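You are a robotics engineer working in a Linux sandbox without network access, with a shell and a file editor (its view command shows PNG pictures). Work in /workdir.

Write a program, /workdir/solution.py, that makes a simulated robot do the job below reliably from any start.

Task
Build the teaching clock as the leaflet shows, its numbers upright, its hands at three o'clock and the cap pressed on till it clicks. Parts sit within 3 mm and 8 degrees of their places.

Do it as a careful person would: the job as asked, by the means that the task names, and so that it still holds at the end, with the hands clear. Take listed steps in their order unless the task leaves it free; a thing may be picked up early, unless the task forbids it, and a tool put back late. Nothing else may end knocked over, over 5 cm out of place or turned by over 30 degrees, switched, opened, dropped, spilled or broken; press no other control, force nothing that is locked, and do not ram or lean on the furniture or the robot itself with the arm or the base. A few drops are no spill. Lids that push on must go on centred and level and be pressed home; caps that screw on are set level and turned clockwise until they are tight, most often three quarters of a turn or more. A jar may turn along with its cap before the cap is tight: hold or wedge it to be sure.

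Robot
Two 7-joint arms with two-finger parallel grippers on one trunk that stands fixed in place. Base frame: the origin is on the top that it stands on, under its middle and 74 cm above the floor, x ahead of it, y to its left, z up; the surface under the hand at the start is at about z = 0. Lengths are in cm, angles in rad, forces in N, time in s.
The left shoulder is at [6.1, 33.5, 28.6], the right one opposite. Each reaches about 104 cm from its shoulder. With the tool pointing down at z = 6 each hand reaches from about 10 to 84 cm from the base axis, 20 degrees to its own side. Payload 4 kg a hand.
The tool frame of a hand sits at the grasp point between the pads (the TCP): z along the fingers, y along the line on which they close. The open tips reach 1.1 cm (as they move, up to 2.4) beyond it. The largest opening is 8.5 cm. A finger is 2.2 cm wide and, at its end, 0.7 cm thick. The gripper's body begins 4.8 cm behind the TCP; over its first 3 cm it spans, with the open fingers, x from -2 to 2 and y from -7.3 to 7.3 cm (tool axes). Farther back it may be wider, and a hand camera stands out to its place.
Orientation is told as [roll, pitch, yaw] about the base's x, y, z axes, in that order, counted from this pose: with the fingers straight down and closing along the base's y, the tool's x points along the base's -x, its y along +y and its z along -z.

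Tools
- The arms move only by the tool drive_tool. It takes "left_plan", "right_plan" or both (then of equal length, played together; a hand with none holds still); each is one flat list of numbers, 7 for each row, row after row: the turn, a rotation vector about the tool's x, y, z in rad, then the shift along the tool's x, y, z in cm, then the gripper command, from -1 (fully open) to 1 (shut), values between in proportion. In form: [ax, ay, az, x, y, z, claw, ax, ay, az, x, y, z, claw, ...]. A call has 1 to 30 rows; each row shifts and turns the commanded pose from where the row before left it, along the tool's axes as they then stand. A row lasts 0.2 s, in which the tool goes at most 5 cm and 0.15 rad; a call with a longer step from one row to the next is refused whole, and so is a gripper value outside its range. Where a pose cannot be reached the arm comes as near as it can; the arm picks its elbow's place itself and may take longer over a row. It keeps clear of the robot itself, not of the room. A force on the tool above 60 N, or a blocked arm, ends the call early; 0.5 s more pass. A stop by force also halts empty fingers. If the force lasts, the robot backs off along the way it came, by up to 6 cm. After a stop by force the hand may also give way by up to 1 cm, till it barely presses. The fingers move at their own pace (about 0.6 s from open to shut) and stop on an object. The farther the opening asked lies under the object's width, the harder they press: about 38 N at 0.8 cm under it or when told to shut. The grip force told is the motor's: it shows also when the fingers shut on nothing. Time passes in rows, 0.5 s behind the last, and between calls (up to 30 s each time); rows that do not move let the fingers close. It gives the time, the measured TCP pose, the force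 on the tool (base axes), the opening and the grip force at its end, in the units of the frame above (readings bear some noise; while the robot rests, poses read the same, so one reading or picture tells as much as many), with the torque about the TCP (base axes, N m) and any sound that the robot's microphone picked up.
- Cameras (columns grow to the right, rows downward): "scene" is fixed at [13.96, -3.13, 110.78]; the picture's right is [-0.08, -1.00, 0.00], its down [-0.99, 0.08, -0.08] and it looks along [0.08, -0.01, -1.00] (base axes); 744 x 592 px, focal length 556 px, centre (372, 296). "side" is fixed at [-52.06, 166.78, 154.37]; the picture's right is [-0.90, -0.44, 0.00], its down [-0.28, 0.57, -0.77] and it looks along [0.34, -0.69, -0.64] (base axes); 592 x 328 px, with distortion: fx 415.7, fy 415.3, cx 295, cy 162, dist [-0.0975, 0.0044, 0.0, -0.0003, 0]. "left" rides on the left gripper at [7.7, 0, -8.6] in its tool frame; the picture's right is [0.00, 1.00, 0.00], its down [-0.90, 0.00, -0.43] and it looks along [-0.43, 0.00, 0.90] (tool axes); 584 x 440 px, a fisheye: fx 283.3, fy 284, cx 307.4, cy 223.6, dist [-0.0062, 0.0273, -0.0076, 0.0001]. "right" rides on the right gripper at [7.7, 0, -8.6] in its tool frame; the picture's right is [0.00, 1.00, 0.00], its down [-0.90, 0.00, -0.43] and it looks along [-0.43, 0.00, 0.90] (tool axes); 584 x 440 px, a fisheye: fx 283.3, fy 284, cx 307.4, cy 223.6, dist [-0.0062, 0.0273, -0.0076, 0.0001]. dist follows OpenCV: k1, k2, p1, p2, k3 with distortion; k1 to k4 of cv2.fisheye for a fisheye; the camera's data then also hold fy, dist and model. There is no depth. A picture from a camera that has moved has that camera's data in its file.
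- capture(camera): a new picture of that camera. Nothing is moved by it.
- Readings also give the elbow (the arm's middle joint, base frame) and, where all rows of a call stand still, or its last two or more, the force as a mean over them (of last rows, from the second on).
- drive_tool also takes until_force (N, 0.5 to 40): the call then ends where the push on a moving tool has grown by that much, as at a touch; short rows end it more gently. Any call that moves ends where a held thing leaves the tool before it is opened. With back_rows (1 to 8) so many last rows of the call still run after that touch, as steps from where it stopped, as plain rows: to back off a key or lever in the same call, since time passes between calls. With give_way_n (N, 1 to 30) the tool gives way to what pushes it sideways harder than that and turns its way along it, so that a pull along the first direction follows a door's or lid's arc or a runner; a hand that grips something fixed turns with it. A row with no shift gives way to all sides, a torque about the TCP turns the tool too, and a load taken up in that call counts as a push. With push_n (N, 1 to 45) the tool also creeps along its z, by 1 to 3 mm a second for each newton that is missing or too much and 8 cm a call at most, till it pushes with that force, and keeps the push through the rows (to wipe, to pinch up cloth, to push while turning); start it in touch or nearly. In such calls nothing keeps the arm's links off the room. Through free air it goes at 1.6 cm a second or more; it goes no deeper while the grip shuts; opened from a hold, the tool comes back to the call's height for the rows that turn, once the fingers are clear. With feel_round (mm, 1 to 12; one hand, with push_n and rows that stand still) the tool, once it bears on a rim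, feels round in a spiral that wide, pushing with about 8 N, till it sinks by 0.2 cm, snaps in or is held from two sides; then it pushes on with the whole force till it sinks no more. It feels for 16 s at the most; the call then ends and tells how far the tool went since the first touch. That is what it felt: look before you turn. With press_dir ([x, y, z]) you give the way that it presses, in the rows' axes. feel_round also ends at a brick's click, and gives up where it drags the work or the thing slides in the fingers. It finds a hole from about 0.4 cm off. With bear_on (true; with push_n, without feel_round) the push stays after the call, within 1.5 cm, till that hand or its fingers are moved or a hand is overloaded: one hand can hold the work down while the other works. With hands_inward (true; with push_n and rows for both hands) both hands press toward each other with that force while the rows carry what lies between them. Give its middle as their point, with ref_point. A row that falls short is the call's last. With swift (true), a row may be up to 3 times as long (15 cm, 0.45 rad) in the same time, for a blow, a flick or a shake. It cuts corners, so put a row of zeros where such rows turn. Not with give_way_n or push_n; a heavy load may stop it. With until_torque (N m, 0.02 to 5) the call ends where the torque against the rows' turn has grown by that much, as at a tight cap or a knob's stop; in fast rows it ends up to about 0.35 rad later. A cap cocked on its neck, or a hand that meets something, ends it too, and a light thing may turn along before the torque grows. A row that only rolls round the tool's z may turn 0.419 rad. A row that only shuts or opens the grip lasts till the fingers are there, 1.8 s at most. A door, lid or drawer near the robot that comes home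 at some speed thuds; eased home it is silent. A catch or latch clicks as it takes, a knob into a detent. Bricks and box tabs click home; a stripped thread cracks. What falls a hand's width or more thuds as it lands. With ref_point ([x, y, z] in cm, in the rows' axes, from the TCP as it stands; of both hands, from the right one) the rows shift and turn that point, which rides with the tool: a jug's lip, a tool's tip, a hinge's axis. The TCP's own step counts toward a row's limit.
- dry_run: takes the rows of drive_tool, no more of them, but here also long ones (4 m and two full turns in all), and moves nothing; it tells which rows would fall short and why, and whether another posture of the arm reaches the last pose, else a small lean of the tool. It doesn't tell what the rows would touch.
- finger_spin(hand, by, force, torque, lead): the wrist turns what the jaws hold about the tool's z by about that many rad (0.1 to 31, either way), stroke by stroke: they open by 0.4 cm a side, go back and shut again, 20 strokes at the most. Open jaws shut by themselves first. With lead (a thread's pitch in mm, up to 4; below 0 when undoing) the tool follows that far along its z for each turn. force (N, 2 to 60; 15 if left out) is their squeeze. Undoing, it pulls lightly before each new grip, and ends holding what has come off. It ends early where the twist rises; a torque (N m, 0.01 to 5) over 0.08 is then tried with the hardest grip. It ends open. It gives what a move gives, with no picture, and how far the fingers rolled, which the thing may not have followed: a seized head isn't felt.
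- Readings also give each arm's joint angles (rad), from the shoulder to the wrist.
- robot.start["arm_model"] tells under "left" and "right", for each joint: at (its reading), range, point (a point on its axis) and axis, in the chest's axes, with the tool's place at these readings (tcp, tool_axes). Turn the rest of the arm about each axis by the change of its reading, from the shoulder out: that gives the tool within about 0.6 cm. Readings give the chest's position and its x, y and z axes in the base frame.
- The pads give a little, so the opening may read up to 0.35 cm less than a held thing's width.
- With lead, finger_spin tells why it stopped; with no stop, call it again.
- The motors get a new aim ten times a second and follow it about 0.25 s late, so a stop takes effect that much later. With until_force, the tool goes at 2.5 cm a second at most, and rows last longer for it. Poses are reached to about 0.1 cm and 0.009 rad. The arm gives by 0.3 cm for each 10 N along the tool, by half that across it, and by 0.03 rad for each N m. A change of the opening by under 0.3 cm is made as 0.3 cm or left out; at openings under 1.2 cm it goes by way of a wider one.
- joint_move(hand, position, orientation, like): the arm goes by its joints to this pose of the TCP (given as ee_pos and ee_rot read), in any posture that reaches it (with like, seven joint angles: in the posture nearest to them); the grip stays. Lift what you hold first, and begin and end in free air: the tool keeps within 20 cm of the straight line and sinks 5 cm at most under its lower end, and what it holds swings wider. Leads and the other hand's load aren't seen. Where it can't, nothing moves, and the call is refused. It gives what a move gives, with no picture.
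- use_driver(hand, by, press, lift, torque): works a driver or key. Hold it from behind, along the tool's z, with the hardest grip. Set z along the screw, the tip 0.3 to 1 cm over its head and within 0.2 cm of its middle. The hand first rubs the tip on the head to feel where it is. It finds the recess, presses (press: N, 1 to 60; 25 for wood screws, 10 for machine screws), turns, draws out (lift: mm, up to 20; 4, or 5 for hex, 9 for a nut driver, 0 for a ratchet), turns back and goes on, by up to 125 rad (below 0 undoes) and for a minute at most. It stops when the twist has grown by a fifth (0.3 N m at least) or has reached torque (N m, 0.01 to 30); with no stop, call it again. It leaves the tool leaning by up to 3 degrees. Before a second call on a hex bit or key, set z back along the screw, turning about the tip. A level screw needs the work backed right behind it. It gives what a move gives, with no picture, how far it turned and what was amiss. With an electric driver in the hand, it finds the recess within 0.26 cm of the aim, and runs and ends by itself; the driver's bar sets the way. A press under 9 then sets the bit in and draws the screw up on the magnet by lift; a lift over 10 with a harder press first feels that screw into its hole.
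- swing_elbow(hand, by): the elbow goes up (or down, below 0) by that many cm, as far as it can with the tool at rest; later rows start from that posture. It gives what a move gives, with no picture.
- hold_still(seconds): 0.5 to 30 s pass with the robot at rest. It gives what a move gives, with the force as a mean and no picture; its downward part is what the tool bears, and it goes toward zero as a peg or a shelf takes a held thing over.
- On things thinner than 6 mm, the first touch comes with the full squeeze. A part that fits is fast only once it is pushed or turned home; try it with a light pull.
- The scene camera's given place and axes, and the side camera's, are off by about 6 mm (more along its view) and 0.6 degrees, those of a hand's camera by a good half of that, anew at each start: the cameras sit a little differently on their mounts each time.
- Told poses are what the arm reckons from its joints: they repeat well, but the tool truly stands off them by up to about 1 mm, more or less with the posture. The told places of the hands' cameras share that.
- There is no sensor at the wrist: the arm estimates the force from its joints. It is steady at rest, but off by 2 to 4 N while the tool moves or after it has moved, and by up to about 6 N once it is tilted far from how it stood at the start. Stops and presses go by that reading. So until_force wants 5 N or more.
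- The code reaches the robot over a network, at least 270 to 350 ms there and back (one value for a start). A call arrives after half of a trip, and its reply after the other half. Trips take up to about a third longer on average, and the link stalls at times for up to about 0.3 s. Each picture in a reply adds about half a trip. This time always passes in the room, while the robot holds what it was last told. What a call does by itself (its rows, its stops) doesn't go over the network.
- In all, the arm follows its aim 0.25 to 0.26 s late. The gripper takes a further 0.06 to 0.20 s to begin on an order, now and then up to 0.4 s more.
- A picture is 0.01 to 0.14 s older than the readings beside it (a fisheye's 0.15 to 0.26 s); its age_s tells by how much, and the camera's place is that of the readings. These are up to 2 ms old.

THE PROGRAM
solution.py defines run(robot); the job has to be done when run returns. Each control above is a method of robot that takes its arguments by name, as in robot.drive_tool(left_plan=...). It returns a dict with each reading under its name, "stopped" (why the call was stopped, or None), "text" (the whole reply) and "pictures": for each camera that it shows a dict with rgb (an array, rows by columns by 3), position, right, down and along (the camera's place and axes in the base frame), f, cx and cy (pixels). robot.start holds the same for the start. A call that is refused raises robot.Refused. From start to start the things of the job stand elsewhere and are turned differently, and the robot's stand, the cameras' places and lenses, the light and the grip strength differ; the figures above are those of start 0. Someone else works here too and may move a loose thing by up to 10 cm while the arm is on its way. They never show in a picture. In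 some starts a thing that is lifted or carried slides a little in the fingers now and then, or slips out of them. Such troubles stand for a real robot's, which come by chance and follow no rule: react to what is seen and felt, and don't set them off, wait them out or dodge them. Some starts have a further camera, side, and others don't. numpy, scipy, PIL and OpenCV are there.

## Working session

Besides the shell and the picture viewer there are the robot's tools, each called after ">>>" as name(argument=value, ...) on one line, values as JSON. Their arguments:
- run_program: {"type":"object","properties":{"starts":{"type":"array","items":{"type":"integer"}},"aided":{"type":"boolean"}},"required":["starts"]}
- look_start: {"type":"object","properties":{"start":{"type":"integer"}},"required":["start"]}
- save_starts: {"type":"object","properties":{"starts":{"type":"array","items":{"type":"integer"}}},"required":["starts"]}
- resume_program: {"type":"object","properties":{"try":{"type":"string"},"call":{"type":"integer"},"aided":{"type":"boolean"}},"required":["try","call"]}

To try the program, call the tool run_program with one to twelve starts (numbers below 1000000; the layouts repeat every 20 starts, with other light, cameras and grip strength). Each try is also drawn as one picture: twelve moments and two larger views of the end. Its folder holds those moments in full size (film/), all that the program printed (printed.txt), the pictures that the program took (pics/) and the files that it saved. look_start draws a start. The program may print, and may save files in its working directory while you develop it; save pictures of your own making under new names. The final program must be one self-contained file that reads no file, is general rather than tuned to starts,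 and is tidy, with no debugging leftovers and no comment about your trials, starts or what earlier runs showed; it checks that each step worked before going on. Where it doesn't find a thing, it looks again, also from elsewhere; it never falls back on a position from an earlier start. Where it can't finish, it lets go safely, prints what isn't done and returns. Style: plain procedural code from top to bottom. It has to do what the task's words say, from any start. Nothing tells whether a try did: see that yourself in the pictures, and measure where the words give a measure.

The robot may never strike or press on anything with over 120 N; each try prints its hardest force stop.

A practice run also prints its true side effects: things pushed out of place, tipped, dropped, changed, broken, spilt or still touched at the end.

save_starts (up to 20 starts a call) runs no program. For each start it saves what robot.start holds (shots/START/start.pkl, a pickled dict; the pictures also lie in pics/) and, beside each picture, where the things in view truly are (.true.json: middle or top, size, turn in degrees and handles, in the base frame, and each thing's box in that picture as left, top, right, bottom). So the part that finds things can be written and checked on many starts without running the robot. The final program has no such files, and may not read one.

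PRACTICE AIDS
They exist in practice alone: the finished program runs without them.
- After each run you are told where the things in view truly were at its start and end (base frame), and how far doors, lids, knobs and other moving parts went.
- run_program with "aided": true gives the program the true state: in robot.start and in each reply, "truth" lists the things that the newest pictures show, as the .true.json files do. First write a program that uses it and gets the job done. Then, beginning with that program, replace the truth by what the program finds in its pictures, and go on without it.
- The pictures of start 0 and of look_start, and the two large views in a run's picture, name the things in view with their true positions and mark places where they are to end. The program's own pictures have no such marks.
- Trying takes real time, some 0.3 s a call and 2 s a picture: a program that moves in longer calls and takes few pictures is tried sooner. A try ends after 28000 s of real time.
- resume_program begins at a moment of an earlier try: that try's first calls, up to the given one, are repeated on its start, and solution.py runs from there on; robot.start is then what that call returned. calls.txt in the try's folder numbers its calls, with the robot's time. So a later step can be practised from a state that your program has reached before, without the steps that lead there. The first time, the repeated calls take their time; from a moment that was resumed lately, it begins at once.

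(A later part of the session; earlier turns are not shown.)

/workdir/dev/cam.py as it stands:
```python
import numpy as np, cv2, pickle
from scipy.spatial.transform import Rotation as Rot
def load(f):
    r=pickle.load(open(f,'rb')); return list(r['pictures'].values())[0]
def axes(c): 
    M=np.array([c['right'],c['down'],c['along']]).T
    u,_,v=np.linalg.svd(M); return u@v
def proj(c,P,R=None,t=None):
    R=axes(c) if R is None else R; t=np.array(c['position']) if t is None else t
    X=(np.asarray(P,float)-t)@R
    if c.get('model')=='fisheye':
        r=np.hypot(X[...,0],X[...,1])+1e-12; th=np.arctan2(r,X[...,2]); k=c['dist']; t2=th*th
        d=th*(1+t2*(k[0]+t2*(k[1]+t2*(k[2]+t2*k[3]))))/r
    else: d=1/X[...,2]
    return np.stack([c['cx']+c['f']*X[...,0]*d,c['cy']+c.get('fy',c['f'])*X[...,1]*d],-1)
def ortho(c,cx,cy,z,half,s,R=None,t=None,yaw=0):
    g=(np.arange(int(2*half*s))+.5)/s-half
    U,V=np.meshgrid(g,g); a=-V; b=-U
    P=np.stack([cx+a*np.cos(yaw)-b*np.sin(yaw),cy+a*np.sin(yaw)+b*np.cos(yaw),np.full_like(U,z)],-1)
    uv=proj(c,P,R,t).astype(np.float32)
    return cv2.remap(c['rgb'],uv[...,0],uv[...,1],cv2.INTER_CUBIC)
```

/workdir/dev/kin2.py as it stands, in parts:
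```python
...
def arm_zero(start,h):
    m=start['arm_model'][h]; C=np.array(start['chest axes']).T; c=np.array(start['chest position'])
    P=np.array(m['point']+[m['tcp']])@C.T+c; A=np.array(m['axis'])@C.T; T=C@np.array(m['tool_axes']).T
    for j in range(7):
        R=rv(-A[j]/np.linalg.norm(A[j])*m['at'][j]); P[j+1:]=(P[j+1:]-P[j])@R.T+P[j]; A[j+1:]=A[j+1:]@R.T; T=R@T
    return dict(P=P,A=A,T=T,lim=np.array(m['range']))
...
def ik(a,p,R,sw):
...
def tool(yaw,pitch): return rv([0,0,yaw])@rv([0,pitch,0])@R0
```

```bash
cd /workdir; cat $(ls -d runs/* | tail -1)/printed.txt | cut -c1-700
```

```text
DRY [21, 30, 8] {'stopped': None, 'text': 'left hand would fall short: row 1 (row 1: joint 4 at its end (1 is at the shoulder); short by 5.3 cm and 0.0 rad; no clear posture reaches the last pose from here; it does with the tool turned by [0.0, 0.262, 0.0] rad about the base axes)', 'left hand would fall short': 'row 1 (row 1: joint 4 at its end (1 is at the shoulder); short by 5.3 cm and 0.0 rad; no clear posture reaches the last pose from here; it does with the tool turned by [0.0, 0.262, 0.0] rad about the base axes)', 'pictures': {}}
DRY [21, 30, 8] {'stopped': None, 'text': 'every row is in reach', 'every row is in reach': '', 'pictures': {}}
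DRY [15, 26, 4] {'stopped': None, 'text': 'every row is in reach', 'every row is in reach': '', 'pictures': {}}
DRY [30, 20, 8] {'stopped': None, 'text': 'every row is in reach', 'every row is in reach': '', 'pictures': {}}
DRY [15, 26, 4] {'stopped': None, 'text': "right hand would fall short: row 1 (row 1: the arm would meet the robot's body; short by 1.9 cm and 0.017 rad; no clear posture reaches the last pose from here; it does with the tool turned by [0.105, 0.506, 0.0] rad about the base axes)", 'right hand would fall short': "row 1 (row 1: the arm would meet the robot's body; short by 1.9 cm and 0.017 rad; no clear posture reaches the last pose from here; it does with the tool turned by [0.105, 0.506, 0.0] rad about the base axes)", 'pictures': {}}
JM [30, 25, 18] [-0.58  0.6  -1.17  1.99  0.33  1.27  2.37] -> [-0.559, 0.628, -1.147, 1.965, 0.356, 1.272, 2.367] [30.0, 25.01, 17.98] [-0.003, 0.398, 0.0] 3.4 None
move left [21 30 16] -> [20.96, 30.0, 16.07] [-0.002, 0.495, 0.0] F [0.3, 1.7, -0.5] gap 8.53 t 4.8 None []
   q [-0.761, 0.592, -1.196, 2.22, 0.339, 1.187, 2.436]  0]]
move left [21.  30.   6.5] -> [20.91, 30.03, 6.46] [0.01, 0.506, 0.005] F [-2.3, 0.8, 0.6] gap 8.53 t 6.4 None []
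   q [-0.545, 0.819, -0.934, 2.311, 0.59, 0.915, 2.257]  0]]
move left [21.  30.   6.5] -> [21.11, 29.99, 6.49] [0.0, 0.504, 0.0] F [-1.6, 0.4, 0.6] gap 8.53 t 7.4 None []
   q [-0.555, 0.82, -0.939, 2.307, 0.588, 0.916, 2.265]  0]]
move left [21 30 12] -> [20.97, 30.05, 12.06] [-0.009, 0.496, -0.003] F [-0.6, 1.2, -0.9] gap 8.53 t 8.6 None []
   q [-0.682, 0.686, -1.1, 2.272, 0.44, 1.063, 2.368]  0]]
move left [28 42 10] -> [28.03, 41.93, 9.99] [0.009, 0.501, 0.302] F [-2.0, 1.6, 1.7] gap 8.53 t 10.9 None []
   q [-0.965, 0.798, -0.934, 2.018, 0.534, 1.204, 2.532]  0]]
move left [28 42 10] -> [28.01, 42.09, 10.03] [-0.005, 0.494, -0.801] F [-1.2, 0.9, -2.9] gap 8.53 t 14.1 None []
   q [-0.7, 0.805, -1.1, 2.213, 0.902, 1.302, 2.904]  0]]
move left [27  7 12] -> [26.91, 7.01, 11.82] [0.004, 0.497, -0.004] F [-2.3, 0.7, -0.1] gap 8.53 t 17.5 None []
   q [0.023, 0.878, -1.009, 1.812, 0.349, 1.14, 2.002]  0]]
move left [17  7  8] -> [17.03, 6.9, 8.05] [0.005, 0.499, 0.005] F [-1.8, 0.7, 0.9] gap 8.53 t 19.7 None []
   q [0.14, 0.86, -0.984, 2.087, 0.363, 0.824, 1.824]  0]]
move left [17  7 14] -> [16.95, 7.0, 13.95] [-0.005, 0.497, 0.002] F [-0.5, -1.0, -1.7] gap 8.53 t 20.9 None []
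   q [0.058, 0.742, -1.1, 2.047, 0.248, 0.965, 1.866]  0]]
JM [27, 12, 14] [-0.2   0.79 -1.22  1.97  0.44  1.14  1.91] -> [-0.18, 0.815, -1.19, 1.948, 0.456, 1.138, 1.918] [26.94, 11.97, 14.03] [-0.003, 0.403, 0.002] 23.2 None
move left [27  0 10] -> [27.06, 0.11, 9.93] [0.002, 0.398, 0.0] F [-0.9, 0.5, 0.3] gap 8.53 t 25.6 None []
   q [0.18, 0.955, -1.058, 1.73, 0.504, 1.105, 1.777]  0]]
move left [27  0 14] -> [26.99, -0.05, 13.98] [0.002, 0.398, 0.0] F [1.5, 0.6, -2.1] gap 8.53 t 27.5 None []
   q [0.164, 0.895, -1.107, 1.689, 0.449, 1.19, 1.785]  0]]
JM [27, 20, 18] [ 1.21  0.58  1.2   2.03 -0.53  1.37 -2.86] -> [1.218, 0.541, 1.211, 2.058, -0.499, 1.363, -2.868] [27.04, 20.03, 17.91] [-0.005, 0.403, -0.002] 41.9 None
move left [22 30 12] -> [21.95, 30.02, 12.08] [0.005, 0.496, 0.004] F [0.3, -0.2, -0.2] gap 8.53 t 43.6 None []
   q [0.902, 0.632, 1.145, 2.292, -0.466, 1.14, -2.52]  0.0, 1.0]]
JM [27, 30, 18] [-0.8   0.56 -1.27  2.1  -2.79 -1.26 -0.69] -> [-0.78, 0.6, -1.246, 2.077, -2.754, -1.265, -0.705] [26.98, 29.99, 17.98] [-0.004, 0.399, 0.0] 52.7 None
move left [22 30 12] -> [22.04, 30.07, 12.0] [0.002, 0.502, 0.002] F [0.1, 1.5, 0.2] gap 8.53 t 54.0 None []
   q [-0.677, 0.73, -1.124, 2.236, -2.672, -1.108, -0.819]  0]]
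JM [30, 50, 25] [-1.38  0.51 -1.32  1.84  0.49  1.52  3.04] -> [-1.363, 0.567, -1.333, 1.813, 0.543, 1.532, 3.007] [30.0, 50.01, 24.92] [0.0, 0.295, 0.002] 66.0 None
JM [27, -20, 18] [-0.46  0.58 -1.2   2.03  0.28  1.21  2.23] -> [-0.431, 0.616, -1.183, 2.009, 0.318, 1.211, 2.213] [26.95, -19.98, 17.99] [-0.004, 0.396, -0.002] 68.1 None
move right [ 17 -23   8] -> [16.94, -22.98, 8.03] [0.004, 0.504, 0.002] F [1.1, 0.6, -1.3] gap 8.53 t 70.0 None []
   q [-0.339, 0.775, -1.009, 2.374, 0.469, 0.806, 2.077]  0]]
move right [ 22 -16  12] -> [22.08, -15.97, 12.0] [0.0, 0.499, 0.002] F [1.4, 0.5, -1.2] gap 8.53 t 71.4 None []
   q [-0.216, 0.773, -1.08, 2.105, 0.351, 1.025, 2.058]  0]]
move right [17  7 12] -> [17.12, 6.88, 11.99] [0.005, 0.4, 0.004] F [0.1, 1.4, -0.1] gap 8.53 t 74.2 None []
   q [0.473, 0.843, -0.953, 1.737, 0.326, 0.988, 1.672]  0]]
move right [15 26  8] -> [15.21, 23.85, 8.39] [0.009, 0.049, 0.529] F [0.9, 0.8, 0.1] gap 8.53 t 76.9 None []
   q [1.012, 1.012, -0.81, 1.257, 0.677, 1.171, 1.833]  0]]
```

```bash
cd /workdir
cat > dev/base.py <<'E'
import time, pickle
import numpy as np, cv2
from scipy.spatial.transform import Rotation as Rot
R0=np.diag([-1.,1.,-1.])
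def rot(rpy): return Rot.from_euler('xyz',rpy).as_matrix()@R0
def rpy(R): return [float(v) for v in Rot.from_matrix(R@R0).as_euler('xyz')]
S={'cmd':{}}
def pose(h): 
    r=S['last']; return np.array(r[h+'_ee_pos'],float), rot(r[h+'_ee_rot'])
def rows_to(p0,Ra,p1,Rb,g,step=4.0,astep=0.14,nmin=1):
    w=Rot.from_matrix(Ra.T@Rb).as_rotvec()
    n=max(nmin,int(np.ceil(max(np.linalg.norm(p1-p0)/step,np.linalg.norm(w)/astep))))
    out=[];R=Ra
    for i in range(n):
        out.append(list(w/n)+list(R.T@(p1-p0)/n)+[g])
        R=R@Rot.from_rotvec(w/n).as_matrix()
    return out
def move(robot,h,p,R,g=-1,step=4.0,still=0,**kw):
    p0,Ra=S['cmd'].get(h) or pose(h); p=np.array(p,float)
    rows=rows_to(p0,Ra,p,R,g,step)+[[0]*6+[g]]*still
    for i in range(0,len(rows),30):
        r=robot.drive_tool(**{h+'_plan':[float(x) for row in rows[i:i+30] for x in row]},**kw)
        S['last']=r
    m,Rm=pose(h); e=Rot.from_matrix(Rm@R.T).as_rotvec()
    S['cmd'][h]=(p,R) if not r['stopped'] and np.linalg.norm(m-p)<.5 else None
    print('move',h,np.round(p,2),'err',np.round(m-p,2),np.round(e,3),'F',r[h+'_wrist_force'],'gap',r[h+'_finger_gap'],r[h+'_gripper_force'],'t',r['time_s'],r['stopped'] or '',[ (k,r[k]) for k in r if not k.startswith(('left_','right_','chest','truth','pictures','text','time','stopped','left joints','right joints'))] or '')
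    return r
def jm(robot,h,p,R,sw,fam=0):
    q=ik(S[h],np.array(p,float),R,np.radians([sw]))[fam]
    r=robot.joint_move(hand=h,position=[float(v) for v in p],orientation=rpy(R),like=[float(v) for v in q[:7]])
    S['last']=r; S['cmd'][h]=(np.array(p,float),R)
def snap(robot,cam,name):
    r=robot.capture(camera=cam)
    d=dict(r); d['last']={k:v for k,v in S['last'].items() if k!='pictures'}
    pickle.dump(d,open(name+'.pkl','wb'))
    return r
E
cat dev/base.py dev/kin2.py > solution.py; cat >> solution.py <<'E'
def camto(c,yaw,pitch):
    R=tool(yaw,pitch); return np.array(c,float)-R@[7.7,0,-8.6],R
def run(robot):
    S['last']=robot.start
    for h in ('left','right'): S[h]=arm_zero(robot.start,h)
    T={t['name'].split()[0]:t for t in robot.start['truth']}
    c=np.array(T['teaching']['centre']); c[2]=0
    jm(robot,'right',[32,-35,28],tool(0,.3),-40)
    jm(robot,'left',[32,30,28],tool(0,.3),40)
    snap(robot,'scene','scene')
    for h in ('left','right'):
        sg=1 if h=='left' else -1
        views=[((0,0,26),0,.4),((-3,0,19),0,.3),((-3,6*sg,19),-.7*sg,.25),((-3,-6*sg,19),.7*sg,.25),((-2,-6*sg,19),1.4*sg,.25),((-9,0,17),0,0)]
        for k,(d,yaw,pitch) in enumerate(views):
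            move(robot,h,*camto(c+d,yaw,pitch),still=1); snap(robot,h,f'face_{h}{k}')
        if h=='left':
            for k in range(12):
                a=-np.pi/6*(k+1); q=c+10.5*np.array([np.cos(a),np.sin(a),0])
                z=13.5 if 3<k<7 else 13
                if 3<k<7: z=17
                move(robot,h,*camto(q+[-1.5,0,z+(1.5 if k in(0,10,11) else 0)],0,0.2 if k in (0,10,11) else 0),still=1); snap(robot,h,f'pocket{k+1}')
            move(robot,h,c+[0,0,12],tool(0,0))
            move(robot,h,c+[1.5,0,5.5],tool(0,-.3),still=1); snap(robot,h,'pinside')
            move(robot,h,c+[0,0,9],tool(0,.4),still=1)
            p=c+[0,0,9]
            for d in ([.05,0,0],[.05,0,0],[.05,0,0],[-.05,0,0],[-.05,0,0],[-.05,0,0],[0,.05,0],[0,.05,0],[0,-.05,0],[0,-.05,0],[0,0,-.5],[0,0,-.5],[0,0,0],[0,0,1]):
                p=p+d; move(robot,h,p,tool(0,.4))
        names=['round','oval','oblong','pentagon','half-round','diamond','spacer','hour'] if h=='left' else ['hexagon','triangle','octagon','slanted','trapezium','square','cap','minute']
        if h=='right':
            T['cap']={'centre':(np.array(T['hexagon']['centre'])*2-T['square']['centre'])}
        move(robot,h,np.array(T[names[0]]['centre'])+[0,0,12],tool(0,.3))
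        for n in names:
            q=np.array(T[n]['centre'],float); q[2]=0
            move(robot,h,*camto(q+[-1,0,13.6],0.2*sg,0),still=1); snap(robot,h,f'top_{n}')
            if n in ('spacer','hour','cap','minute'):
                move(robot,h,q+[2.5,0,5],tool(0,-.3),still=1); snap(robot,h,f'side_{n}')
            move(robot,h,q+[0,0,5.5],tool(0.2*sg,.45),still=1); snap(robot,h,f'obl_{n}')
        move(robot,h,[32,38*sg,22],tool(0.3*sg,.3))
E
```

```text
(no output)
```

>>> run_program(starts=[17,16], aided=true)

```text
start 17: the program ran to its end; ended at 187 s after 145 calls; force stops 0; side effects: none; picture: runs/005_start17/film.png
truly, at the start (base frame, cm): teaching clock face middle [31.8, 12.0, 2.9], turned -90.0 degrees; oblong number block middle [33.8, 49.0, 1.6], turned -69.0 degrees; oval number block middle [33.9, 42.1, 1.6], turned -124.0 degrees; round number block middle [34.1, 35.2, 1.6], turned -39.0 degrees; pentagon number block middle [27.1, 48.8, 1.6], turned -104.0 degrees; half-round number block middle [27.2, 42.1, 1.6], turned -59.0 degrees; diamond number block middle [27.2, 35.1, 1.6], turned -14.0 degrees; hexagon number block middle [34.3, -13.1, 1.6], turned -119.0 degrees; triangle number block middle [34.4, -19.9, 1.6], turned -79.0 degrees; octagon number block middle [33.4, -26.9, 1.6], turned -154.0 degrees; square number block middle [27.4, -12.7, 1.6], turned -59.0 degrees; trapezium number block middle [27.0, -19.5, 1.6], turned -114.0 degrees; slanted number block middle [26.5, -26.4, 1.6], turned -84.0 degrees; hour hand middle [40.8, 45.4, 0.9], turned -179.0 degrees; spacer ring middle [41.0, 35.5, 0.8], turned -89.0 degrees; minute hand middle [40.6, -22.8, 0.9], turned -4.0 degrees
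truly, at the end (base frame, cm): teaching clock face middle [31.8, 12.0, 2.9], turned -90.0 degrees; oblong number block middle [33.8, 49.0, 1.6], turned -69.0 degrees; oval number block middle [33.9, 42.1, 1.6], turned -124.0 degrees; round number block middle [34.1, 35.2, 1.6], turned -39.0 degrees; pentagon number block middle [27.1, 48.8, 1.6], turned -104.0 degrees; half-round number block middle [27.2, 42.1, 1.6], turned -59.0 degrees; diamond number block middle [27.2, 35.1, 1.6], turned -14.0 degrees; hexagon number block middle [34.3, -13.1, 1.6], turned -119.0 degrees; triangle number block middle [34.4, -19.9, 1.6], turned -79.0 degrees; octagon number block middle [33.4, -26.9, 1.6], turned -154.0 degrees; square number block middle [27.4, -12.7, 1.6], turned -59.0 degrees; trapezium number block middle [27.0, -19.5, 1.6], turned -114.0 degrees; slanted number block middle [26.5, -26.4, 1.6], turned -84.0 degrees; hour hand middle [40.8, 45.4, 0.9], turned -179.0 degrees; spacer ring middle [41.0, 35.5, 0.8], turned -89.0 degrees; minute hand middle [40.6, -22.8, 0.9], turned -4.0 degrees
ight [30.5 12.   8.4] err [-0.01  0.04 -0.01] [0.    0.    0.002] F [0.7, -0.4, -1.1] gap 8.51 0.0 t 137.9  
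move right [ 34.3 -13.1  13.6] err [-0.01 -0.02 -0.01] [-0.002 -0.     0.001] F [0.9, -0.1, -0.8] gap 8.51 0.0 t 140.8  
move right [ 40.85 -14.63   5.  ] err [ 0.04 -0.06 -0.03] [0.    0.    0.004] F [1.7, -0.2, -0.4] gap 8.51 0.2 t 142.4  
move right [ 34.3 -13.1   5.5] err [0.03 0.01 0.07] [-0.003 -0.002  0.   ] F [1.5, -1.0, -0.9] gap 8.51 0.1 t 144.8  
move right [ 40.95 -21.43   5.  ] err [ 0.06 -0.01  0.09] [ 0.001 -0.001  0.001] F [0.5, 0.1, -0.3] gap 8.51 0.0 t 147.1  
move right [ 34.4 -19.9   5.5] err [ 0.   -0.02  0.04] [0.002 0.002 0.002] F [0.4, -0.2, -0.5] gap 8.51 0.2 t 149.4  
move right [ 39.95 -28.43   5.  ] err [0.05 0.05 0.02] [-0.002  0.    -0.002] F [-0.1, -0.5, -0.6] gap 8.51 0.1 t 151.8  
move right [ 33.4 -26.9   5.5] err [0.08 0.05 0.1 ] [0.    0.002 0.003] F [-0.5, 0.9, -0.8] gap 8.51 0.1 t 154.1  
move right [ 33.05 -27.93   5.  ] err [ 0.01 -0.01  0.02] [0.    0.001 0.   ] F [0.2, 0.4, -0.4] gap 8.51 0.1 t 156.4  
move right [ 26.5 -26.4   5.5] err [0.02 0.07 0.06] [-0.003  0.001  0.   ] F [0.6, 0.1, -1.6] gap 8.51 0.0 t 158.8  
move right [ 33.55 -21.03   5.  ] err [0.   0.06 0.04] [0.002 0.002 0.005] F [-0.1, -0.2, 0.4] gap 8.51 0.2 t 161.1  
move right [ 27.  -19.5   5.5] err [0.02 0.01 0.09] [ 0.002 -0.     0.   ] F [0.3, 0.1, -1.8] gap 8.51 0.0 t 163.4  
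move right [ 33.95 -14.23   5.  ] err [-0.06  0.09  0.05] [-0.002  0.002  0.001] F [0.2, 1.4, -0.3] gap 8.51 0.1 t 165.8  
move right [ 27.4 -12.7   5.5] err [-0.02  0.08  0.04] [ 0.     0.002 -0.003] F [0.9, -0.8, -1.9] gap 8.51 0.1 t 168.1  
move right [ 47.75 -15.03   5.  ] err [-0.02  0.03  0.02] [-0.005  0.001  0.   ] F [0.6, 0.4, -0.4] gap 8.51 0.1 t 170.8  
move right [ 43.7 -13.5   5. ] err [0.03 0.04 0.07] [-0.002 -0.     0.003] F [0.9, 1.4, -0.7] gap 8.51 0.1 t 173.1  
move right [ 41.2 -13.5   5.5] err [-0.01  0.07  0.05] [-0.001  0.004 -0.   ] F [0.1, 0.4, -0.5] gap 8.51 0.0 t 175.9  
move right [ 47.15 -24.33   5.  ] err [ 0.   -0.02  0.  ] [-0.001  0.006  0.002] F [-0.1, 0.7, -1.2] gap 8.51 0.0 t 178.3  
move right [ 43.1 -22.8   5. ] err [-0.01  0.12  0.12] [0.002 0.002 0.001] F [1.1, 0.2, -0.3] gap 8.51 0.1 t 180.9  
move right [ 40.6 -22.8   5.5] err [0.05 0.07 0.09] [ 0.004 -0.004 -0.001] F [0.3, 0.0, -0.3] gap 8.51 0.1 t 184.2  
move right [ 32. -38.  22.] err [-0.05  0.03  0.03] [-0.003 -0.002  0.002] F [-0.4, -0.4, -1.4] gap 8.51 0.0 t 186.9

start 16: the program ran to its end; ended at 182 s after 145 calls; force stops 0; side effects: none; picture: runs/005_start16/film.png
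truly, at the start (base frame, cm): teaching clock face middle [36.8, 7.0, 2.9], turned -90.0 degrees; oblong number block middle [37.9, 43.4, 1.6], turned -70.0 degrees; oval number block middle [37.9, 36.5, 1.6], turned -125.0 degrees; round number block middle [37.9, 29.6, 1.6], turned -40.0 degrees; pentagon number block middle [31.2, 43.4, 1.6], turned -105.0 degrees; half-round number block middle [31.1, 36.6, 1.6], turned -60.0 degrees; diamond number block middle [31.0, 29.6, 1.6], turned -15.0 degrees; hexagon number block middle [38.4, -19.2, 1.6], turned -110.0 degrees; triangle number block middle [39.5, -25.9, 1.6], turned -70.0 degrees; octagon number block middle [39.5, -32.9, 1.6], turned -145.0 degrees; square number block middle [31.5, -19.7, 1.6], turned -50.0 degrees; trapezium number block middle [32.0, -26.6, 1.6], turned -105.0 degrees; slanted number block middle [32.6, -33.5, 1.6], turned -75.0 degrees; hour hand middle [44.8, 39.7, 0.9], turned -180.0 degrees; spacer ring middle [44.8, 29.7, 0.8], turned -90.0 degrees; minute hand middle [46.0, -27.8, 0.9], turned 5.0 degrees
truly, at the end (base frame, cm): teaching clock face middle [36.8, 7.0, 2.9], turned -90.0 degrees; oblong number block middle [37.9, 43.4, 1.6], turned -70.0 degrees; oval number block middle [37.9, 36.5, 1.6], turned -125.0 degrees; round number block middle [37.9, 29.6, 1.6], turned -40.0 degrees; pentagon number block middle [31.2, 43.4, 1.6], turned -105.0 degrees; half-round number block middle [31.1, 36.6, 1.6], turned -60.0 degrees; diamond number block middle [31.0, 29.6, 1.6], turned -15.0 degrees; hexagon number block middle [38.4, -19.2, 1.6], turned -110.0 degrees; triangle number block middle [39.5, -25.9, 1.6], turned -70.0 degrees; octagon number block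 middle [39.5, -32.9, 1.6], turned -145.0 degrees; square number block middle [31.5, -19.7, 1.6], turned -50.0 degrees; trapezium number block middle [32.0, -26.6, 1.6], turned -105.0 degrees; slanted number block middle [32.6, -33.5, 1.6], turned -75.0 degrees; hour hand middle [44.8, 39.7, 0.9], turned -180.0 degrees; spacer ring middle [44.8, 29.7, 0.8], turned -90.0 degrees; minute hand middle [46.0, -27.8, 0.9], turned 5.0 degrees
[35.5  7.   8.4] err [ 0.02  0.   -0.03] [ 0.     0.002 -0.002] F [-0.4, 1.8, 0.7] gap 8.52 0.1 t 133.6  
move right [ 38.4 -19.2  13.6] err [-0.05 -0.02  0.  ] [ 0.002 -0.    -0.001] F [-1.5, 0.1, -1.6] gap 8.52 0.1 t 136.5  
move right [ 44.95 -20.73   5.  ] err [ 0.07 -0.    0.04] [ 0.001  0.003 -0.003] F [-2.4, -0.3, 1.3] gap 8.52 0.1 t 138.1  
move right [ 38.4 -19.2   5.5] err [0.04 0.02 0.03] [0.001 0.004 0.001] F [-0.1, 0.6, 1.2] gap 8.52 0.0 t 140.4  
move right [ 46.05 -27.43   5.  ] err [ 0.   -0.03  0.05] [0.002 0.002 0.003] F [-0.5, 1.2, -0.2] gap 8.52 0.2 t 142.7  
move right [ 39.5 -25.9   5.5] err [ 0.   -0.02  0.  ] [-0.004  0.003  0.003] F [-1.2, 0.9, -0.7] gap 8.52 0.1 t 145.0  
move right [ 46.05 -34.43   5.  ] err [-0.01  0.08  0.08] [-0.003  0.003  0.001] F [-1.8, -0.9, 0.2] gap 8.52 0.0 t 147.3  
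move right [ 39.5 -32.9   5.5] err [0.05 0.01 0.03] [0.003 0.004 0.003] F [1.0, 1.8, -3.3] gap 8.52 0.0 t 149.5  
move right [ 39.15 -35.03   5.  ] err [ 0.02 -0.06  0.05] [-0.002 -0.002  0.001] F [-0.5, 0.5, -1.0] gap 8.52 0.1 t 151.8  
move right [ 32.6 -33.5   5.5] err [-0.03 -0.01  0.09] [0.    0.002 0.001] F [-1.5, 2.2, -0.7] gap 8.52 0.1 t 154.2  
move right [ 38.55 -28.13   5.  ] err [0.04 0.04 0.05] [-0.005  0.003 -0.001] F [0.4, 1.4, -0.3] gap 8.52 0.1 t 156.4  
move right [ 32.  -26.6   5.5] err [-0.01  0.06  0.02] [-0.002  0.     0.002] F [-0.2, -0.2, -1.0] gap 8.52 0.1 t 158.7  
move right [ 38.05 -21.23   5.  ] err [0.02 0.07 0.01] [-0.005  0.003 -0.001] F [0.2, -1.5, -1.6] gap 8.52 0.1 t 161.0  
move right [ 31.5 -19.7   5.5] err [ 0.03 -0.01  0.02] [ 0.002 -0.    -0.002] F [0.4, 0.4, -2.0] gap 8.52 0.0 t 163.3  
move right [ 51.85 -20.23   5.  ] err [0.05 0.04 0.01] [-0.002  0.    -0.002] F [0.4, -0.3, -0.4] gap 8.52 0.2 t 166.0  
move right [ 47.8 -18.7   5. ] err [0.03 0.06 0.05] [-0.002  0.002 -0.001] F [0.2, -1.8, 1.5] gap 8.52 0.1 t 168.1  
move right [ 45.3 -18.7   5.5] err [0.05 0.06 0.04] [0.001 0.006 0.001] F [-0.6, 0.9, -0.9] gap 8.52 0.1 t 171.0  
move right [ 52.55 -29.33   5.  ] err [-0.02 -0.02  0.04] [-0.001  0.003  0.001] F [-0.8, -0.6, -0.1] gap 8.52 0.1 t 173.3  
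move right [ 48.5 -27.8   5. ] err [0.   0.05 0.  ] [-0.002 -0.     0.001] F [0.3, 0.0, 0.8] gap 8.52 0.1 t 175.6  
move right [ 46.  -27.8   5.5] err [ 0.01  0.07 -0.03] [-0.    -0.001 -0.003] F [-1.3, -0.8, 0.7] gap 8.52 0.0 t 178.8  
move right [ 32. -38.  22.] err [-0.04  0.11 -0.01] [0.001 0.002 0.004] F [-0.1, 0.5, -0.4] gap 8.52 0.1 t 181.5
```

```bash
cd /workdir; sed -n 19,36p runs/005_start17/printed.txt | cut -c1-120; cat > dev/mont.py <<'E'
import sys; sys.path.insert(0,'/workdir/dev')
from cam import *
def mont(I,cols,out='/tmp/a.png',s=1):
    I=[cv2.resize(i,None,fx=s,fy=s,interpolation=cv2.INTER_CUBIC) if s!=1 else i for i in I]
    h=max(i.shape[0] for i in I); w=max(i.shape[1] for i in I)
    I=[cv2.copyMakeBorder(i if i.ndim==3 else np.dstack([i]*3),0,h-i.shape[0],0,w-i.shape[1],cv2.BORDER_CONSTANT) for i in I]
    while len(I)%cols: I.append(np.zeros_like(I[0]))
    cv2.imwrite(out,np.vstack([np.hstack(I[k:k+cols]) for k in range(0,len(I),cols)])[...,::-1])
E
cat > /tmp/a.py <<'E'
import sys; sys.path.insert(0,'/workdir/dev')
from mont import *
D='/workdir/runs/005_start17/'
L=['pinside','side_hour','side_spacer','side_cap','side_minute','pocket3']
mont([load(D+n+'.pkl')['rgb'][::-1,::-1][90:400,80:480] for n in L],3,s=1.5)
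E
python3 /tmp/a.py
```

```text
move left [31.8 12.  12. ] err [-0.05  0.01 -0.01] [ 0.003 -0.004 -0.002] F [-0.3, 0.7, -1.4] gap 8.51 0.0 t 50.4  
move left [33.3 12.   5.5] err [-0.07 -0.03 -0.07] [ 0.     0.003 -0.003] F [-0.9, 0.2, -0.8] gap 8.51 0.0 t 52.5  
move left [31.8 12.   9. ] err [-0.02  0.05 -0.01] [-0.002  0.001 -0.002] F [1.8, -0.9, -0.7] gap 8.51 0.1 t 55.6  
move left [31.85 12.    9.  ] err [-0.07  0.04  0.  ] [-0.002  0.    -0.001] F [1.9, -1.1, -0.8] gap 8.51 0.0 t 56.6  
move left [31.9 12.   9. ] err [-0.02  0.06  0.02] [-0.002  0.001 -0.001] F [1.9, -0.7, -1.1] gap 8.51 0.0 t 57.7  
move left [31.95 12.    9.  ] err [-0.07  0.06  0.02] [-0.002  0.001 -0.001] F [1.9, -0.8, -1.0] gap 8.51 0.0 t 58.7  
move left [31.9 12.   9. ] err [-0.02  0.06  0.02] [-0.002  0.001 -0.001] F [2.0, -0.7, -1.1] gap 8.51 0.1 t 59.7  
move left [31.85 12.    9.  ] err [0.03 0.06 0.02] [-0.002  0.001 -0.001] F [1.9, -0.7, -1.1] gap 8.51 0.1 t 60.8  
move left [31.8 12.   9. ] err [-0.01  0.03  0.  ] [-0.     0.    -0.002] F [2.5, -0.9, -1.7] gap 8.51 0.1 t 61.8  
move left [31.8  12.05  9.  ] err [-0.01 -0.02  0.  ] [-0.002  0.001 -0.001] F [2.5, -1.0, -1.7] gap 8.51 0.1 t 62.8  
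move left [31.8 12.1  9. ] err [-0.03  0.03  0.01] [-0.002  0.001 -0.001] F [2.3, -1.4, -1.4] gap 8.51 0.1 t 63.9  
move left [31.8  12.05  9.  ] err [-0.03  0.08  0.01] [-0.002  0.001 -0.001] F [2.3, -1.4, -1.6] gap 8.51 0.1 t 64.9  
move left [31.8 12.   9. ] err [-0.01  0.02  0.01] [-0.002  0.001 -0.001] F [2.9, -0.8, -1.6] gap 8.51 0.0 t 66.0  
move left [31.8 12.   8.5] err [0.02 0.03 0.  ] [ 0.     0.001 -0.002] F [2.1, -0.6, -1.0] gap 8.51 0.0 t 67.0  
move left [31.8 12.   8. ] err [0.02 0.01 0.03] [-0.002  0.001 -0.001] F [2.8, -1.4, -1.1] gap 8.51 0.1 t 68.0  
move left [31.8 12.   8. ] err [0.03 0.02 0.02] [-0.002  0.001 -0.001] F [2.8, -1.4, -1.1] gap 8.51 0.0 t 69.1  
move left [31.8 12.   9. ] err [-0.02  0.04 -0.02] [-0.002  0.    -0.001] F [3.2, -0.6, -2.7] gap 8.51 0.1 t 70.2  
move left [34.1 35.2 13.6] err [-0.08  0.04  0.03] [ 0.002  0.002 -0.003] F [1.8, -1.9, -1.0] gap 8.51 0.0 t 72.4  
```

View /tmp/a.png

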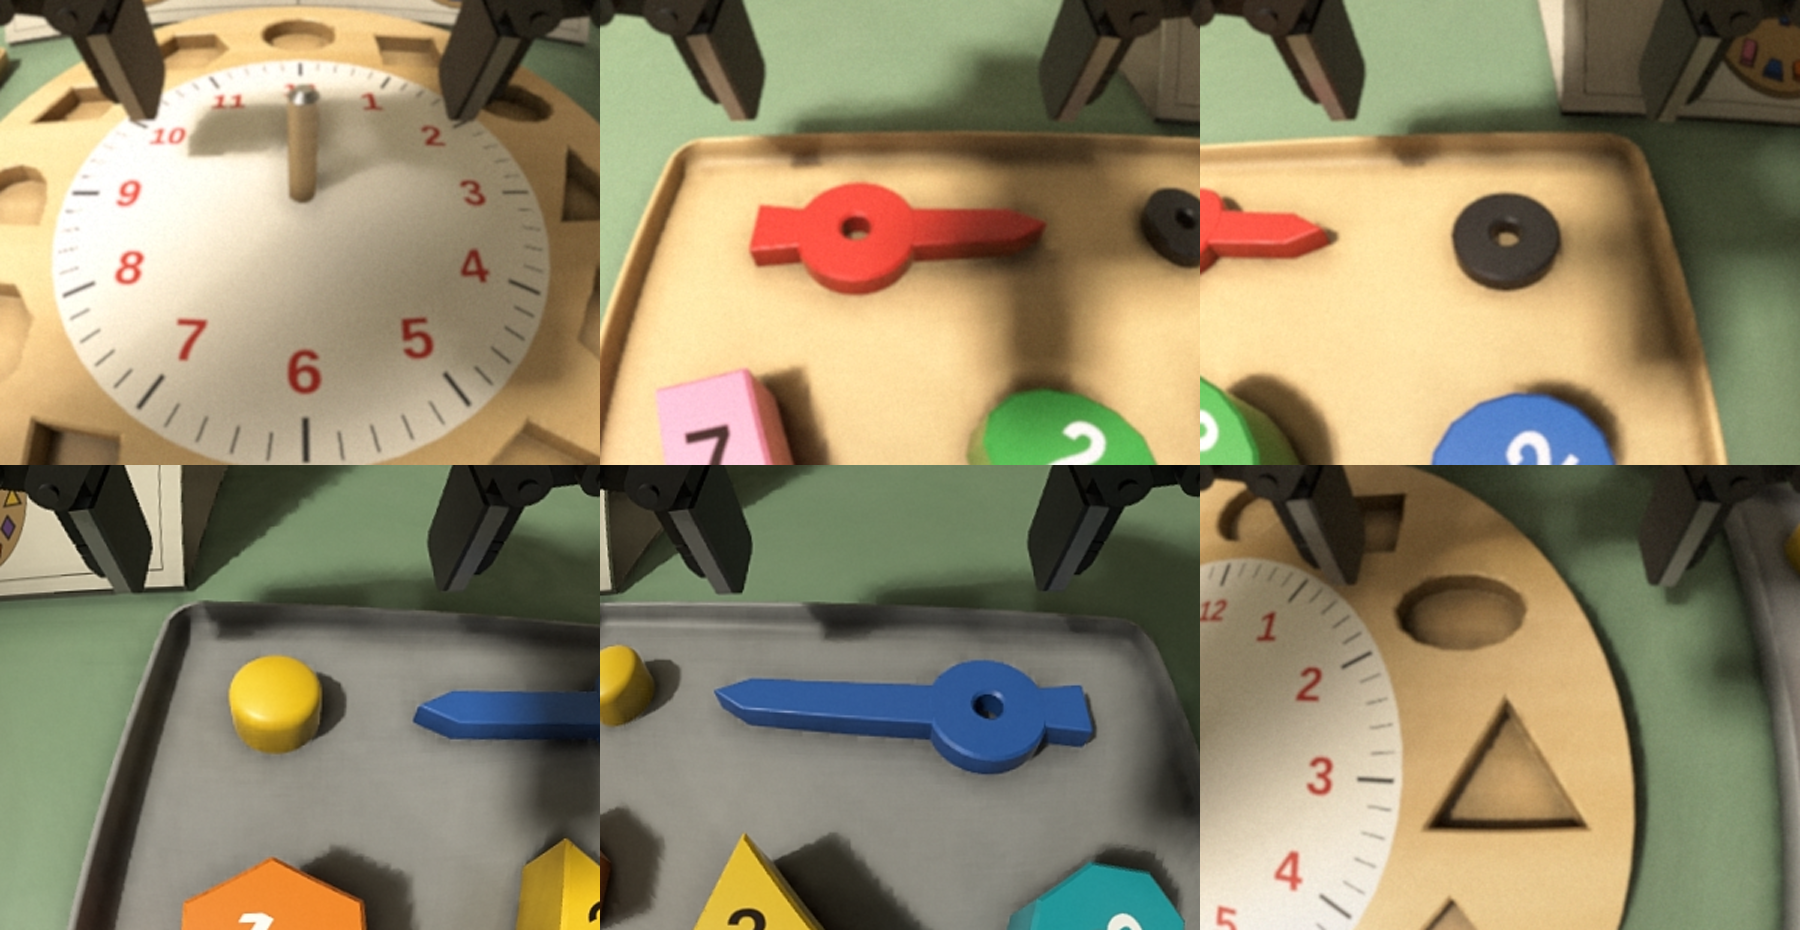

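```bash
cd /workdir
cat > dev/calib0.py <<'E'
import sys; sys.path.insert(0,'/workdir/dev')
from mont import *
from scipy.optimize import least_squares
from scipy.ndimage import gaussian_filter1d
np.set_printoptions(precision=3,suppress=True,linewidth=160)
def rv(v): return Rot.from_rotvec(v).as_matrix()
def camof(c,d): R=axes(c); return R@rv(d[3:]),np.array(c['position'])+R@d[:3]
def place(P,f): return P@rv([0,0,f[3]]).T+f[:3]
def circ(a,r): return np.stack([r*np.cos(a),r*np.sin(a),0*a],-1)
A=np.radians(np.arange(120)*3+1.5); TA=np.radians(np.r_[np.arange(60)*6,np.arange(60)*6,np.arange(12)*30]); TR=np.r_[[7.3]*60,[7.45]*60,[6.85]*12]
def model(r): return np.vstack([circ(A,r),circ(TA,TR)]),np.vstack([circ(A,1),circ(TA+np.pi/2,1)])
def measure(c,R,t,f,r,reach):
    P,N=model(r); s=np.arange(-reach,reach+1e-6,.02)
    L=place(P[:,None]+N[:,None]*s[:,None],f); uv=proj(c,L,R,t).astype(np.float32)
    im=cv2.GaussianBlur(c['rgb'].astype(np.float32),(0,0),.7)
    p=cv2.remap(im,uv[...,0],uv[...,1],cv2.INTER_CUBIC); n=len(A)
    ok=(p.max(2).min(1)>55)
    g=np.zeros(p.shape[:2]); 
    g[:n]=-gaussian_filter1d(p[:n,:,2]-.5*p[:n,:,0],2,axis=1,order=1,mode='nearest')/p[:n,:,0].mean(1)[:,None].clip(1)
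    l=p[n:].mean(2); l=gaussian_filter1d(l,1.5,axis=1,mode='nearest'); g[n:]=1-l/np.maximum(l.max(1),1)[:,None]
    k=g[:,1:-1].argmax(1)+1; i=np.arange(len(k)); a,b,d=g[i,k-1],g[i,k],g[i,k+1]
    off=s[k]+.02*np.clip(.5*(a-d)/(a-2*b+d-1e-12),-1,1)
    ok&=(k>1)&(k<len(s)-2)&(b>np.r_[[.01]*n,[.06]*len(TA)])
    if reach>.35: ok[n:]&=np.r_[[False]*120,[True]*12]
    U=proj(c,place(P+N*off[:,None],f),R,t); T=proj(c,place(P+np.cross(N,[0,0,1])*.05,f),R,t)-proj(c,place(P,f),R,t)
    nn=np.stack([T[:,1],-T[:,0]],1); nn/=np.linalg.norm(nn,axis=1)[:,None]
    return ok,U,nn
def single(c,R,t,f,r):
    for reach in (.9,.5,.25,.2):
        ok,U,nn=measure(c,R,t,f,r,reach)
        def res(x): return np.r_[((proj(c,place(model(r)[0],f),R@rv(x[3:]),t+x[:3])-U)*nn).sum(1)[ok],x[3:]*30,x[:3]*.5]
        x=least_squares(res,np.zeros(6),loss='cauchy',f_scale=.5).x; R=R@rv(x[3:]); t=t+x[:3]
    return ok,U,nn,R,t,np.median(np.abs(res(0*x)[:-6]))
def calibrate(D,f0):
    names=[('left',f'face_left{k}') for k in range(6)]+[('right',f'face_right{k}') for k in range(6)]+[('left',f'pocket{k}') for k in range(1,13)]+[('left','pinside')]
    obs=[]
    for h,n in names:
        c=load(D+n+'.pkl'); o=single(c,axes(c),np.array(c['position']),f0,7.8); obs.append((h,c)+o[:3])
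    def res(x):
        out=[]
        for j,(h,c,ok,U,nn) in enumerate(obs):
            R,t=camof(c,x[:6] if h=='left' else x[6:12]); e=x[17+6*j:23+6*j]
            out+=[((proj(c,place(model(x[16])[0],x[12:16]),R@rv(e[3:]),t+e[:3])-U)*nn).sum(1)[ok],e[:3]/.05*.3,e[3:]/.002*.3]
        return np.concatenate(out)
    x=least_squares(res,np.r_[np.zeros(12),f0,7.8,np.zeros(6*len(obs))],loss='soft_l1',f_scale=.4).x
    print(x[:6],x[6:12],x[12:17],np.median(np.abs(res(x)))); E=x[17:].reshape(-1,6); print(E.std(0),np.abs(E).max(0))
    cams={}
    for j,((h,n),o) in enumerate(zip(names,obs)):
        R,t=camof(o[1],x[:6] if h=='left' else x[6:12]); cams[n]=(R@rv(E[j,3:]),t+E[j,:3])
    pickle.dump(dict(x=x[:17],cams=cams),open(D+'cal.pk','wb'))
if __name__=='__main__':
    calibrate('/workdir/runs/005_start17/',np.array([31.8,12,1.6,0]))
    calibrate('/workdir/runs/005_start16/',np.array([36.8,7,1.6,0]))
E
time python3 dev/calib0.py
```

```text
[ 0.295 -0.017 -0.271 -0.001  0.004 -0.002] [ 0.077  0.021 -0.075 -0.008 -0.002  0.005] [31.816 11.991  2.029  0.001  7.802] 0.0898310971891913
[0.013 0.014 0.017 0.001 0.001 0.   ] [0.024 0.025 0.042 0.002 0.002 0.001]
[ 0.151  0.107 -0.151 -0.004  0.     0.002] [ 0.141  0.006 -0.024 -0.001  0.004  0.002] [36.796  7.016  2.012 -0.     7.796] 0.08571609259572877
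[0.016 0.017 0.017 0.001 0.001 0.   ] [0.032 0.039 0.046 0.001 0.003 0.001]
real	0m24.213s
user	0m30.670s
sys	0m0.519s
```

```bash
cd /workdir
cat > /tmp/a.py <<'E'
import sys; sys.path.insert(0,'/workdir/dev')
from mont import *
I=[]
for k in range(1,13):
    acc=[]
    for D in ('/workdir/runs/005_start17/','/workdir/runs/005_start16/'):
        cal=pickle.load(open(D+'cal.pk','rb')); f=cal['x'][12:16]
        a=-np.pi/6*k+f[3]; n=f'pocket{k}'
        acc.append(ortho(load(D+n+'.pkl'),f[0]+10.5*np.cos(a),f[1]+10.5*np.sin(a),f[2],2.8,80,*cal['cams'][n],yaw=f[3]).astype(float))
    im=np.mean(acc,0); im=np.clip((im-30)*1.3,0,255).astype(np.uint8)
    for g in range(-2,3):
        for h in range(-2,3): cv2.circle(im,(224+80*g,224+80*h),2 if g or h else 3,(0,0,255),-1)
    I.append(im)
mont(I,4)
E
python3 /tmp/a.py
```

```text
(no output)
```

View /tmp/a.png

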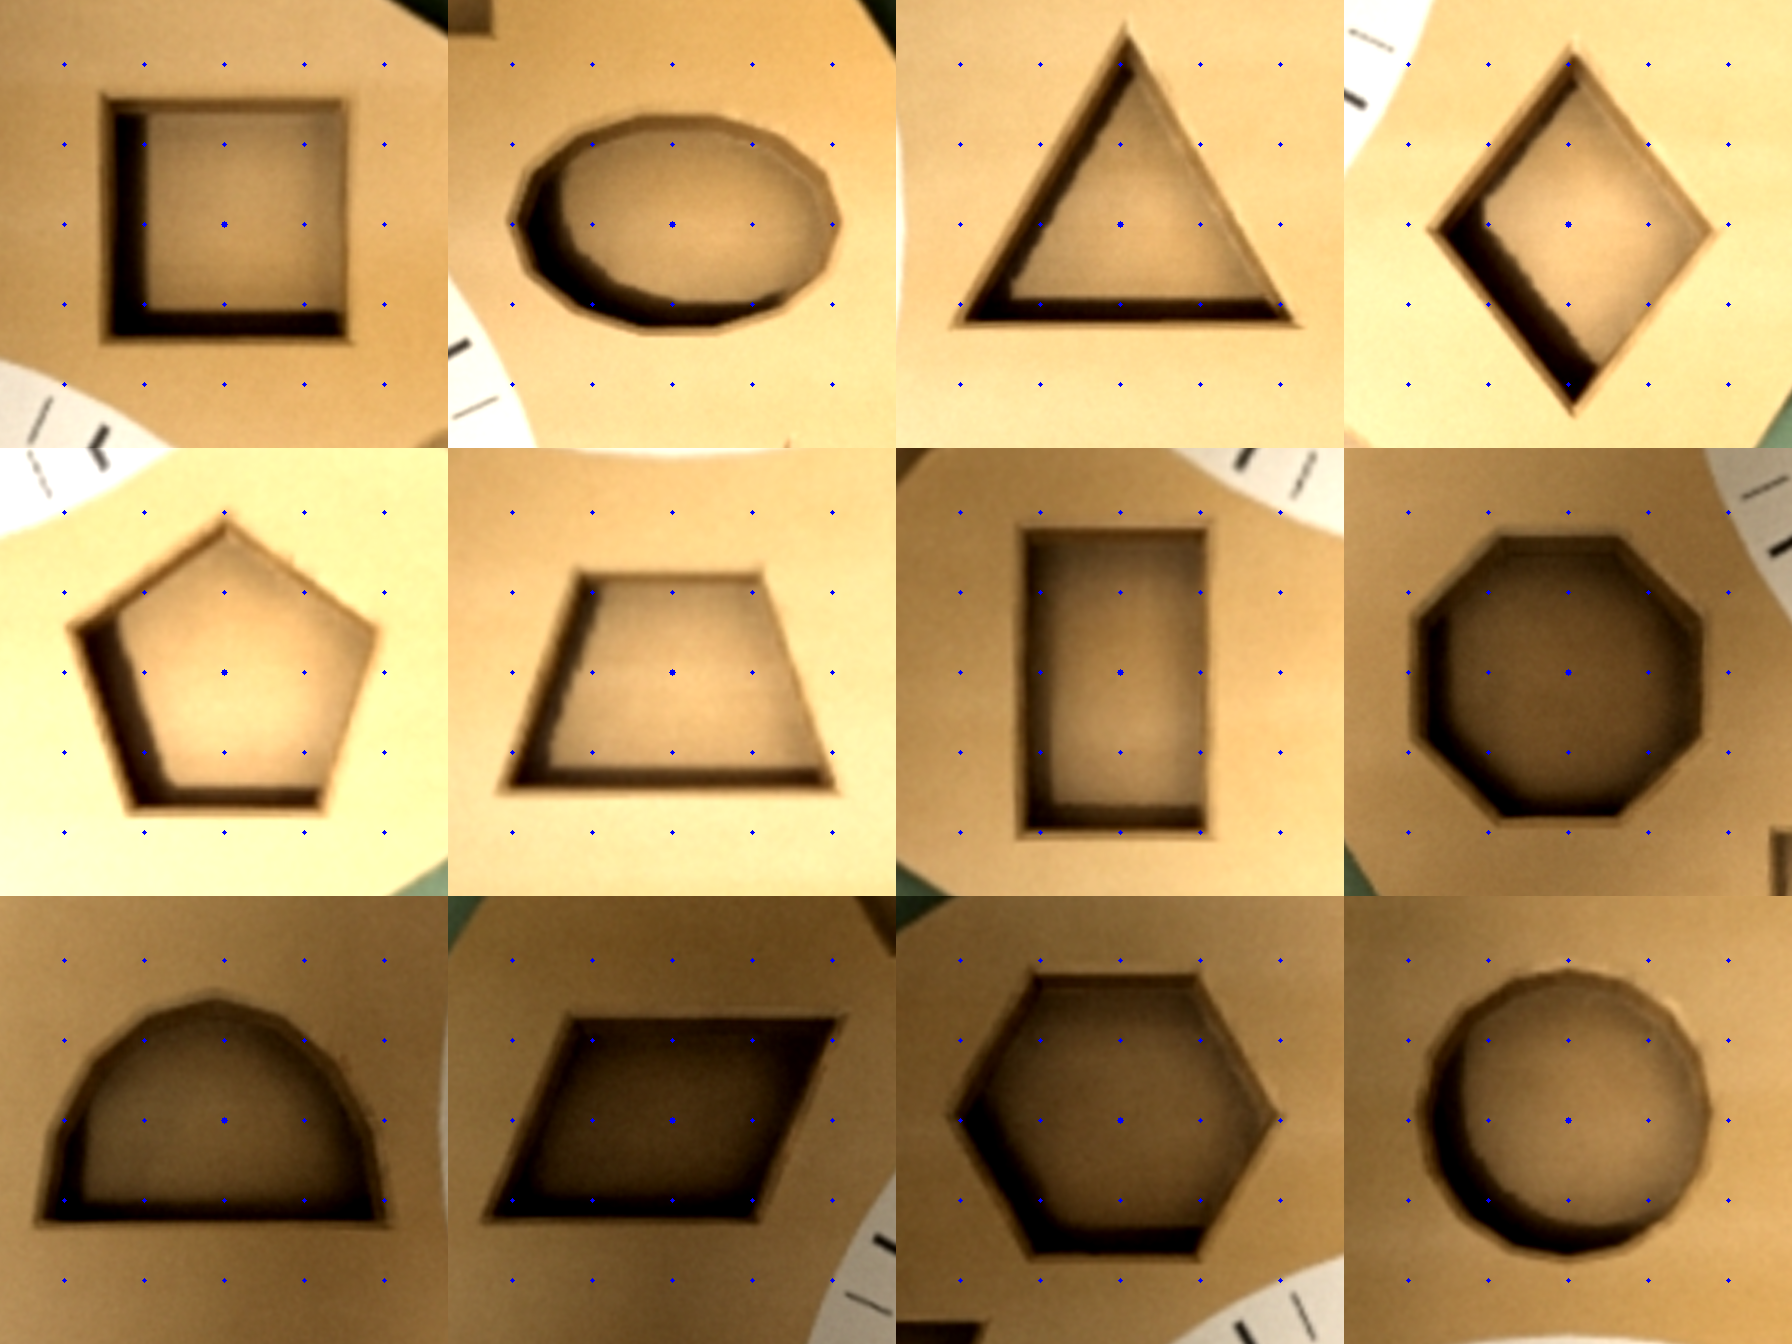

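```bash
cd /workdir; cat > dev/gt.py <<'E'
import sys; sys.path.insert(0,'/workdir/dev')
from mont import *
def rv(v): return Rot.from_rotvec(v).as_matrix()
NAMES=['square','oval','triangle','diamond','pentagon','trapezium','oblong','octagon','half-round','slanted','hexagon','round']
LEFT=['round','oval','oblong','pentagon','half-round','diamond','spacer','hour']
def getview(D,n,pre='top_'):
    r=pickle.load(open(D+pre+n+'.pkl','rb')); c=list(r['pictures'].values())[0]
    x=pickle.load(open(D+'cal.pk','rb'))['x']; d=x[:6] if n in LEFT else x[6:12]
    R=axes(c); T={t['name'].split()[0]:t for t in r['truth']}
    return c,R@rv(d[3:]),np.array(c['position'])+R@d[:3],T
E
cat > /tmp/a.py <<'E'
import sys; sys.path.insert(0,'/workdir/dev')
from gt import *
I=[]
D='/workdir/runs/005_start17/'
for n in NAMES:
    c,R,t,T=getview(D,n); b=T[n]
    im=ortho(c,*b['centre'][:2],2.8,2.8,80,R,t,yaw=np.radians(b['yaw']+90))
    for g in range(-2,3):
        for h in range(-2,3): cv2.circle(im,(224+80*g,224+80*h),2 if g or h else 3,(0,0,0),-1)
    I.append(im)
mont(I,4)
E
python3 /tmp/a.py
```

```text
(no output)
```

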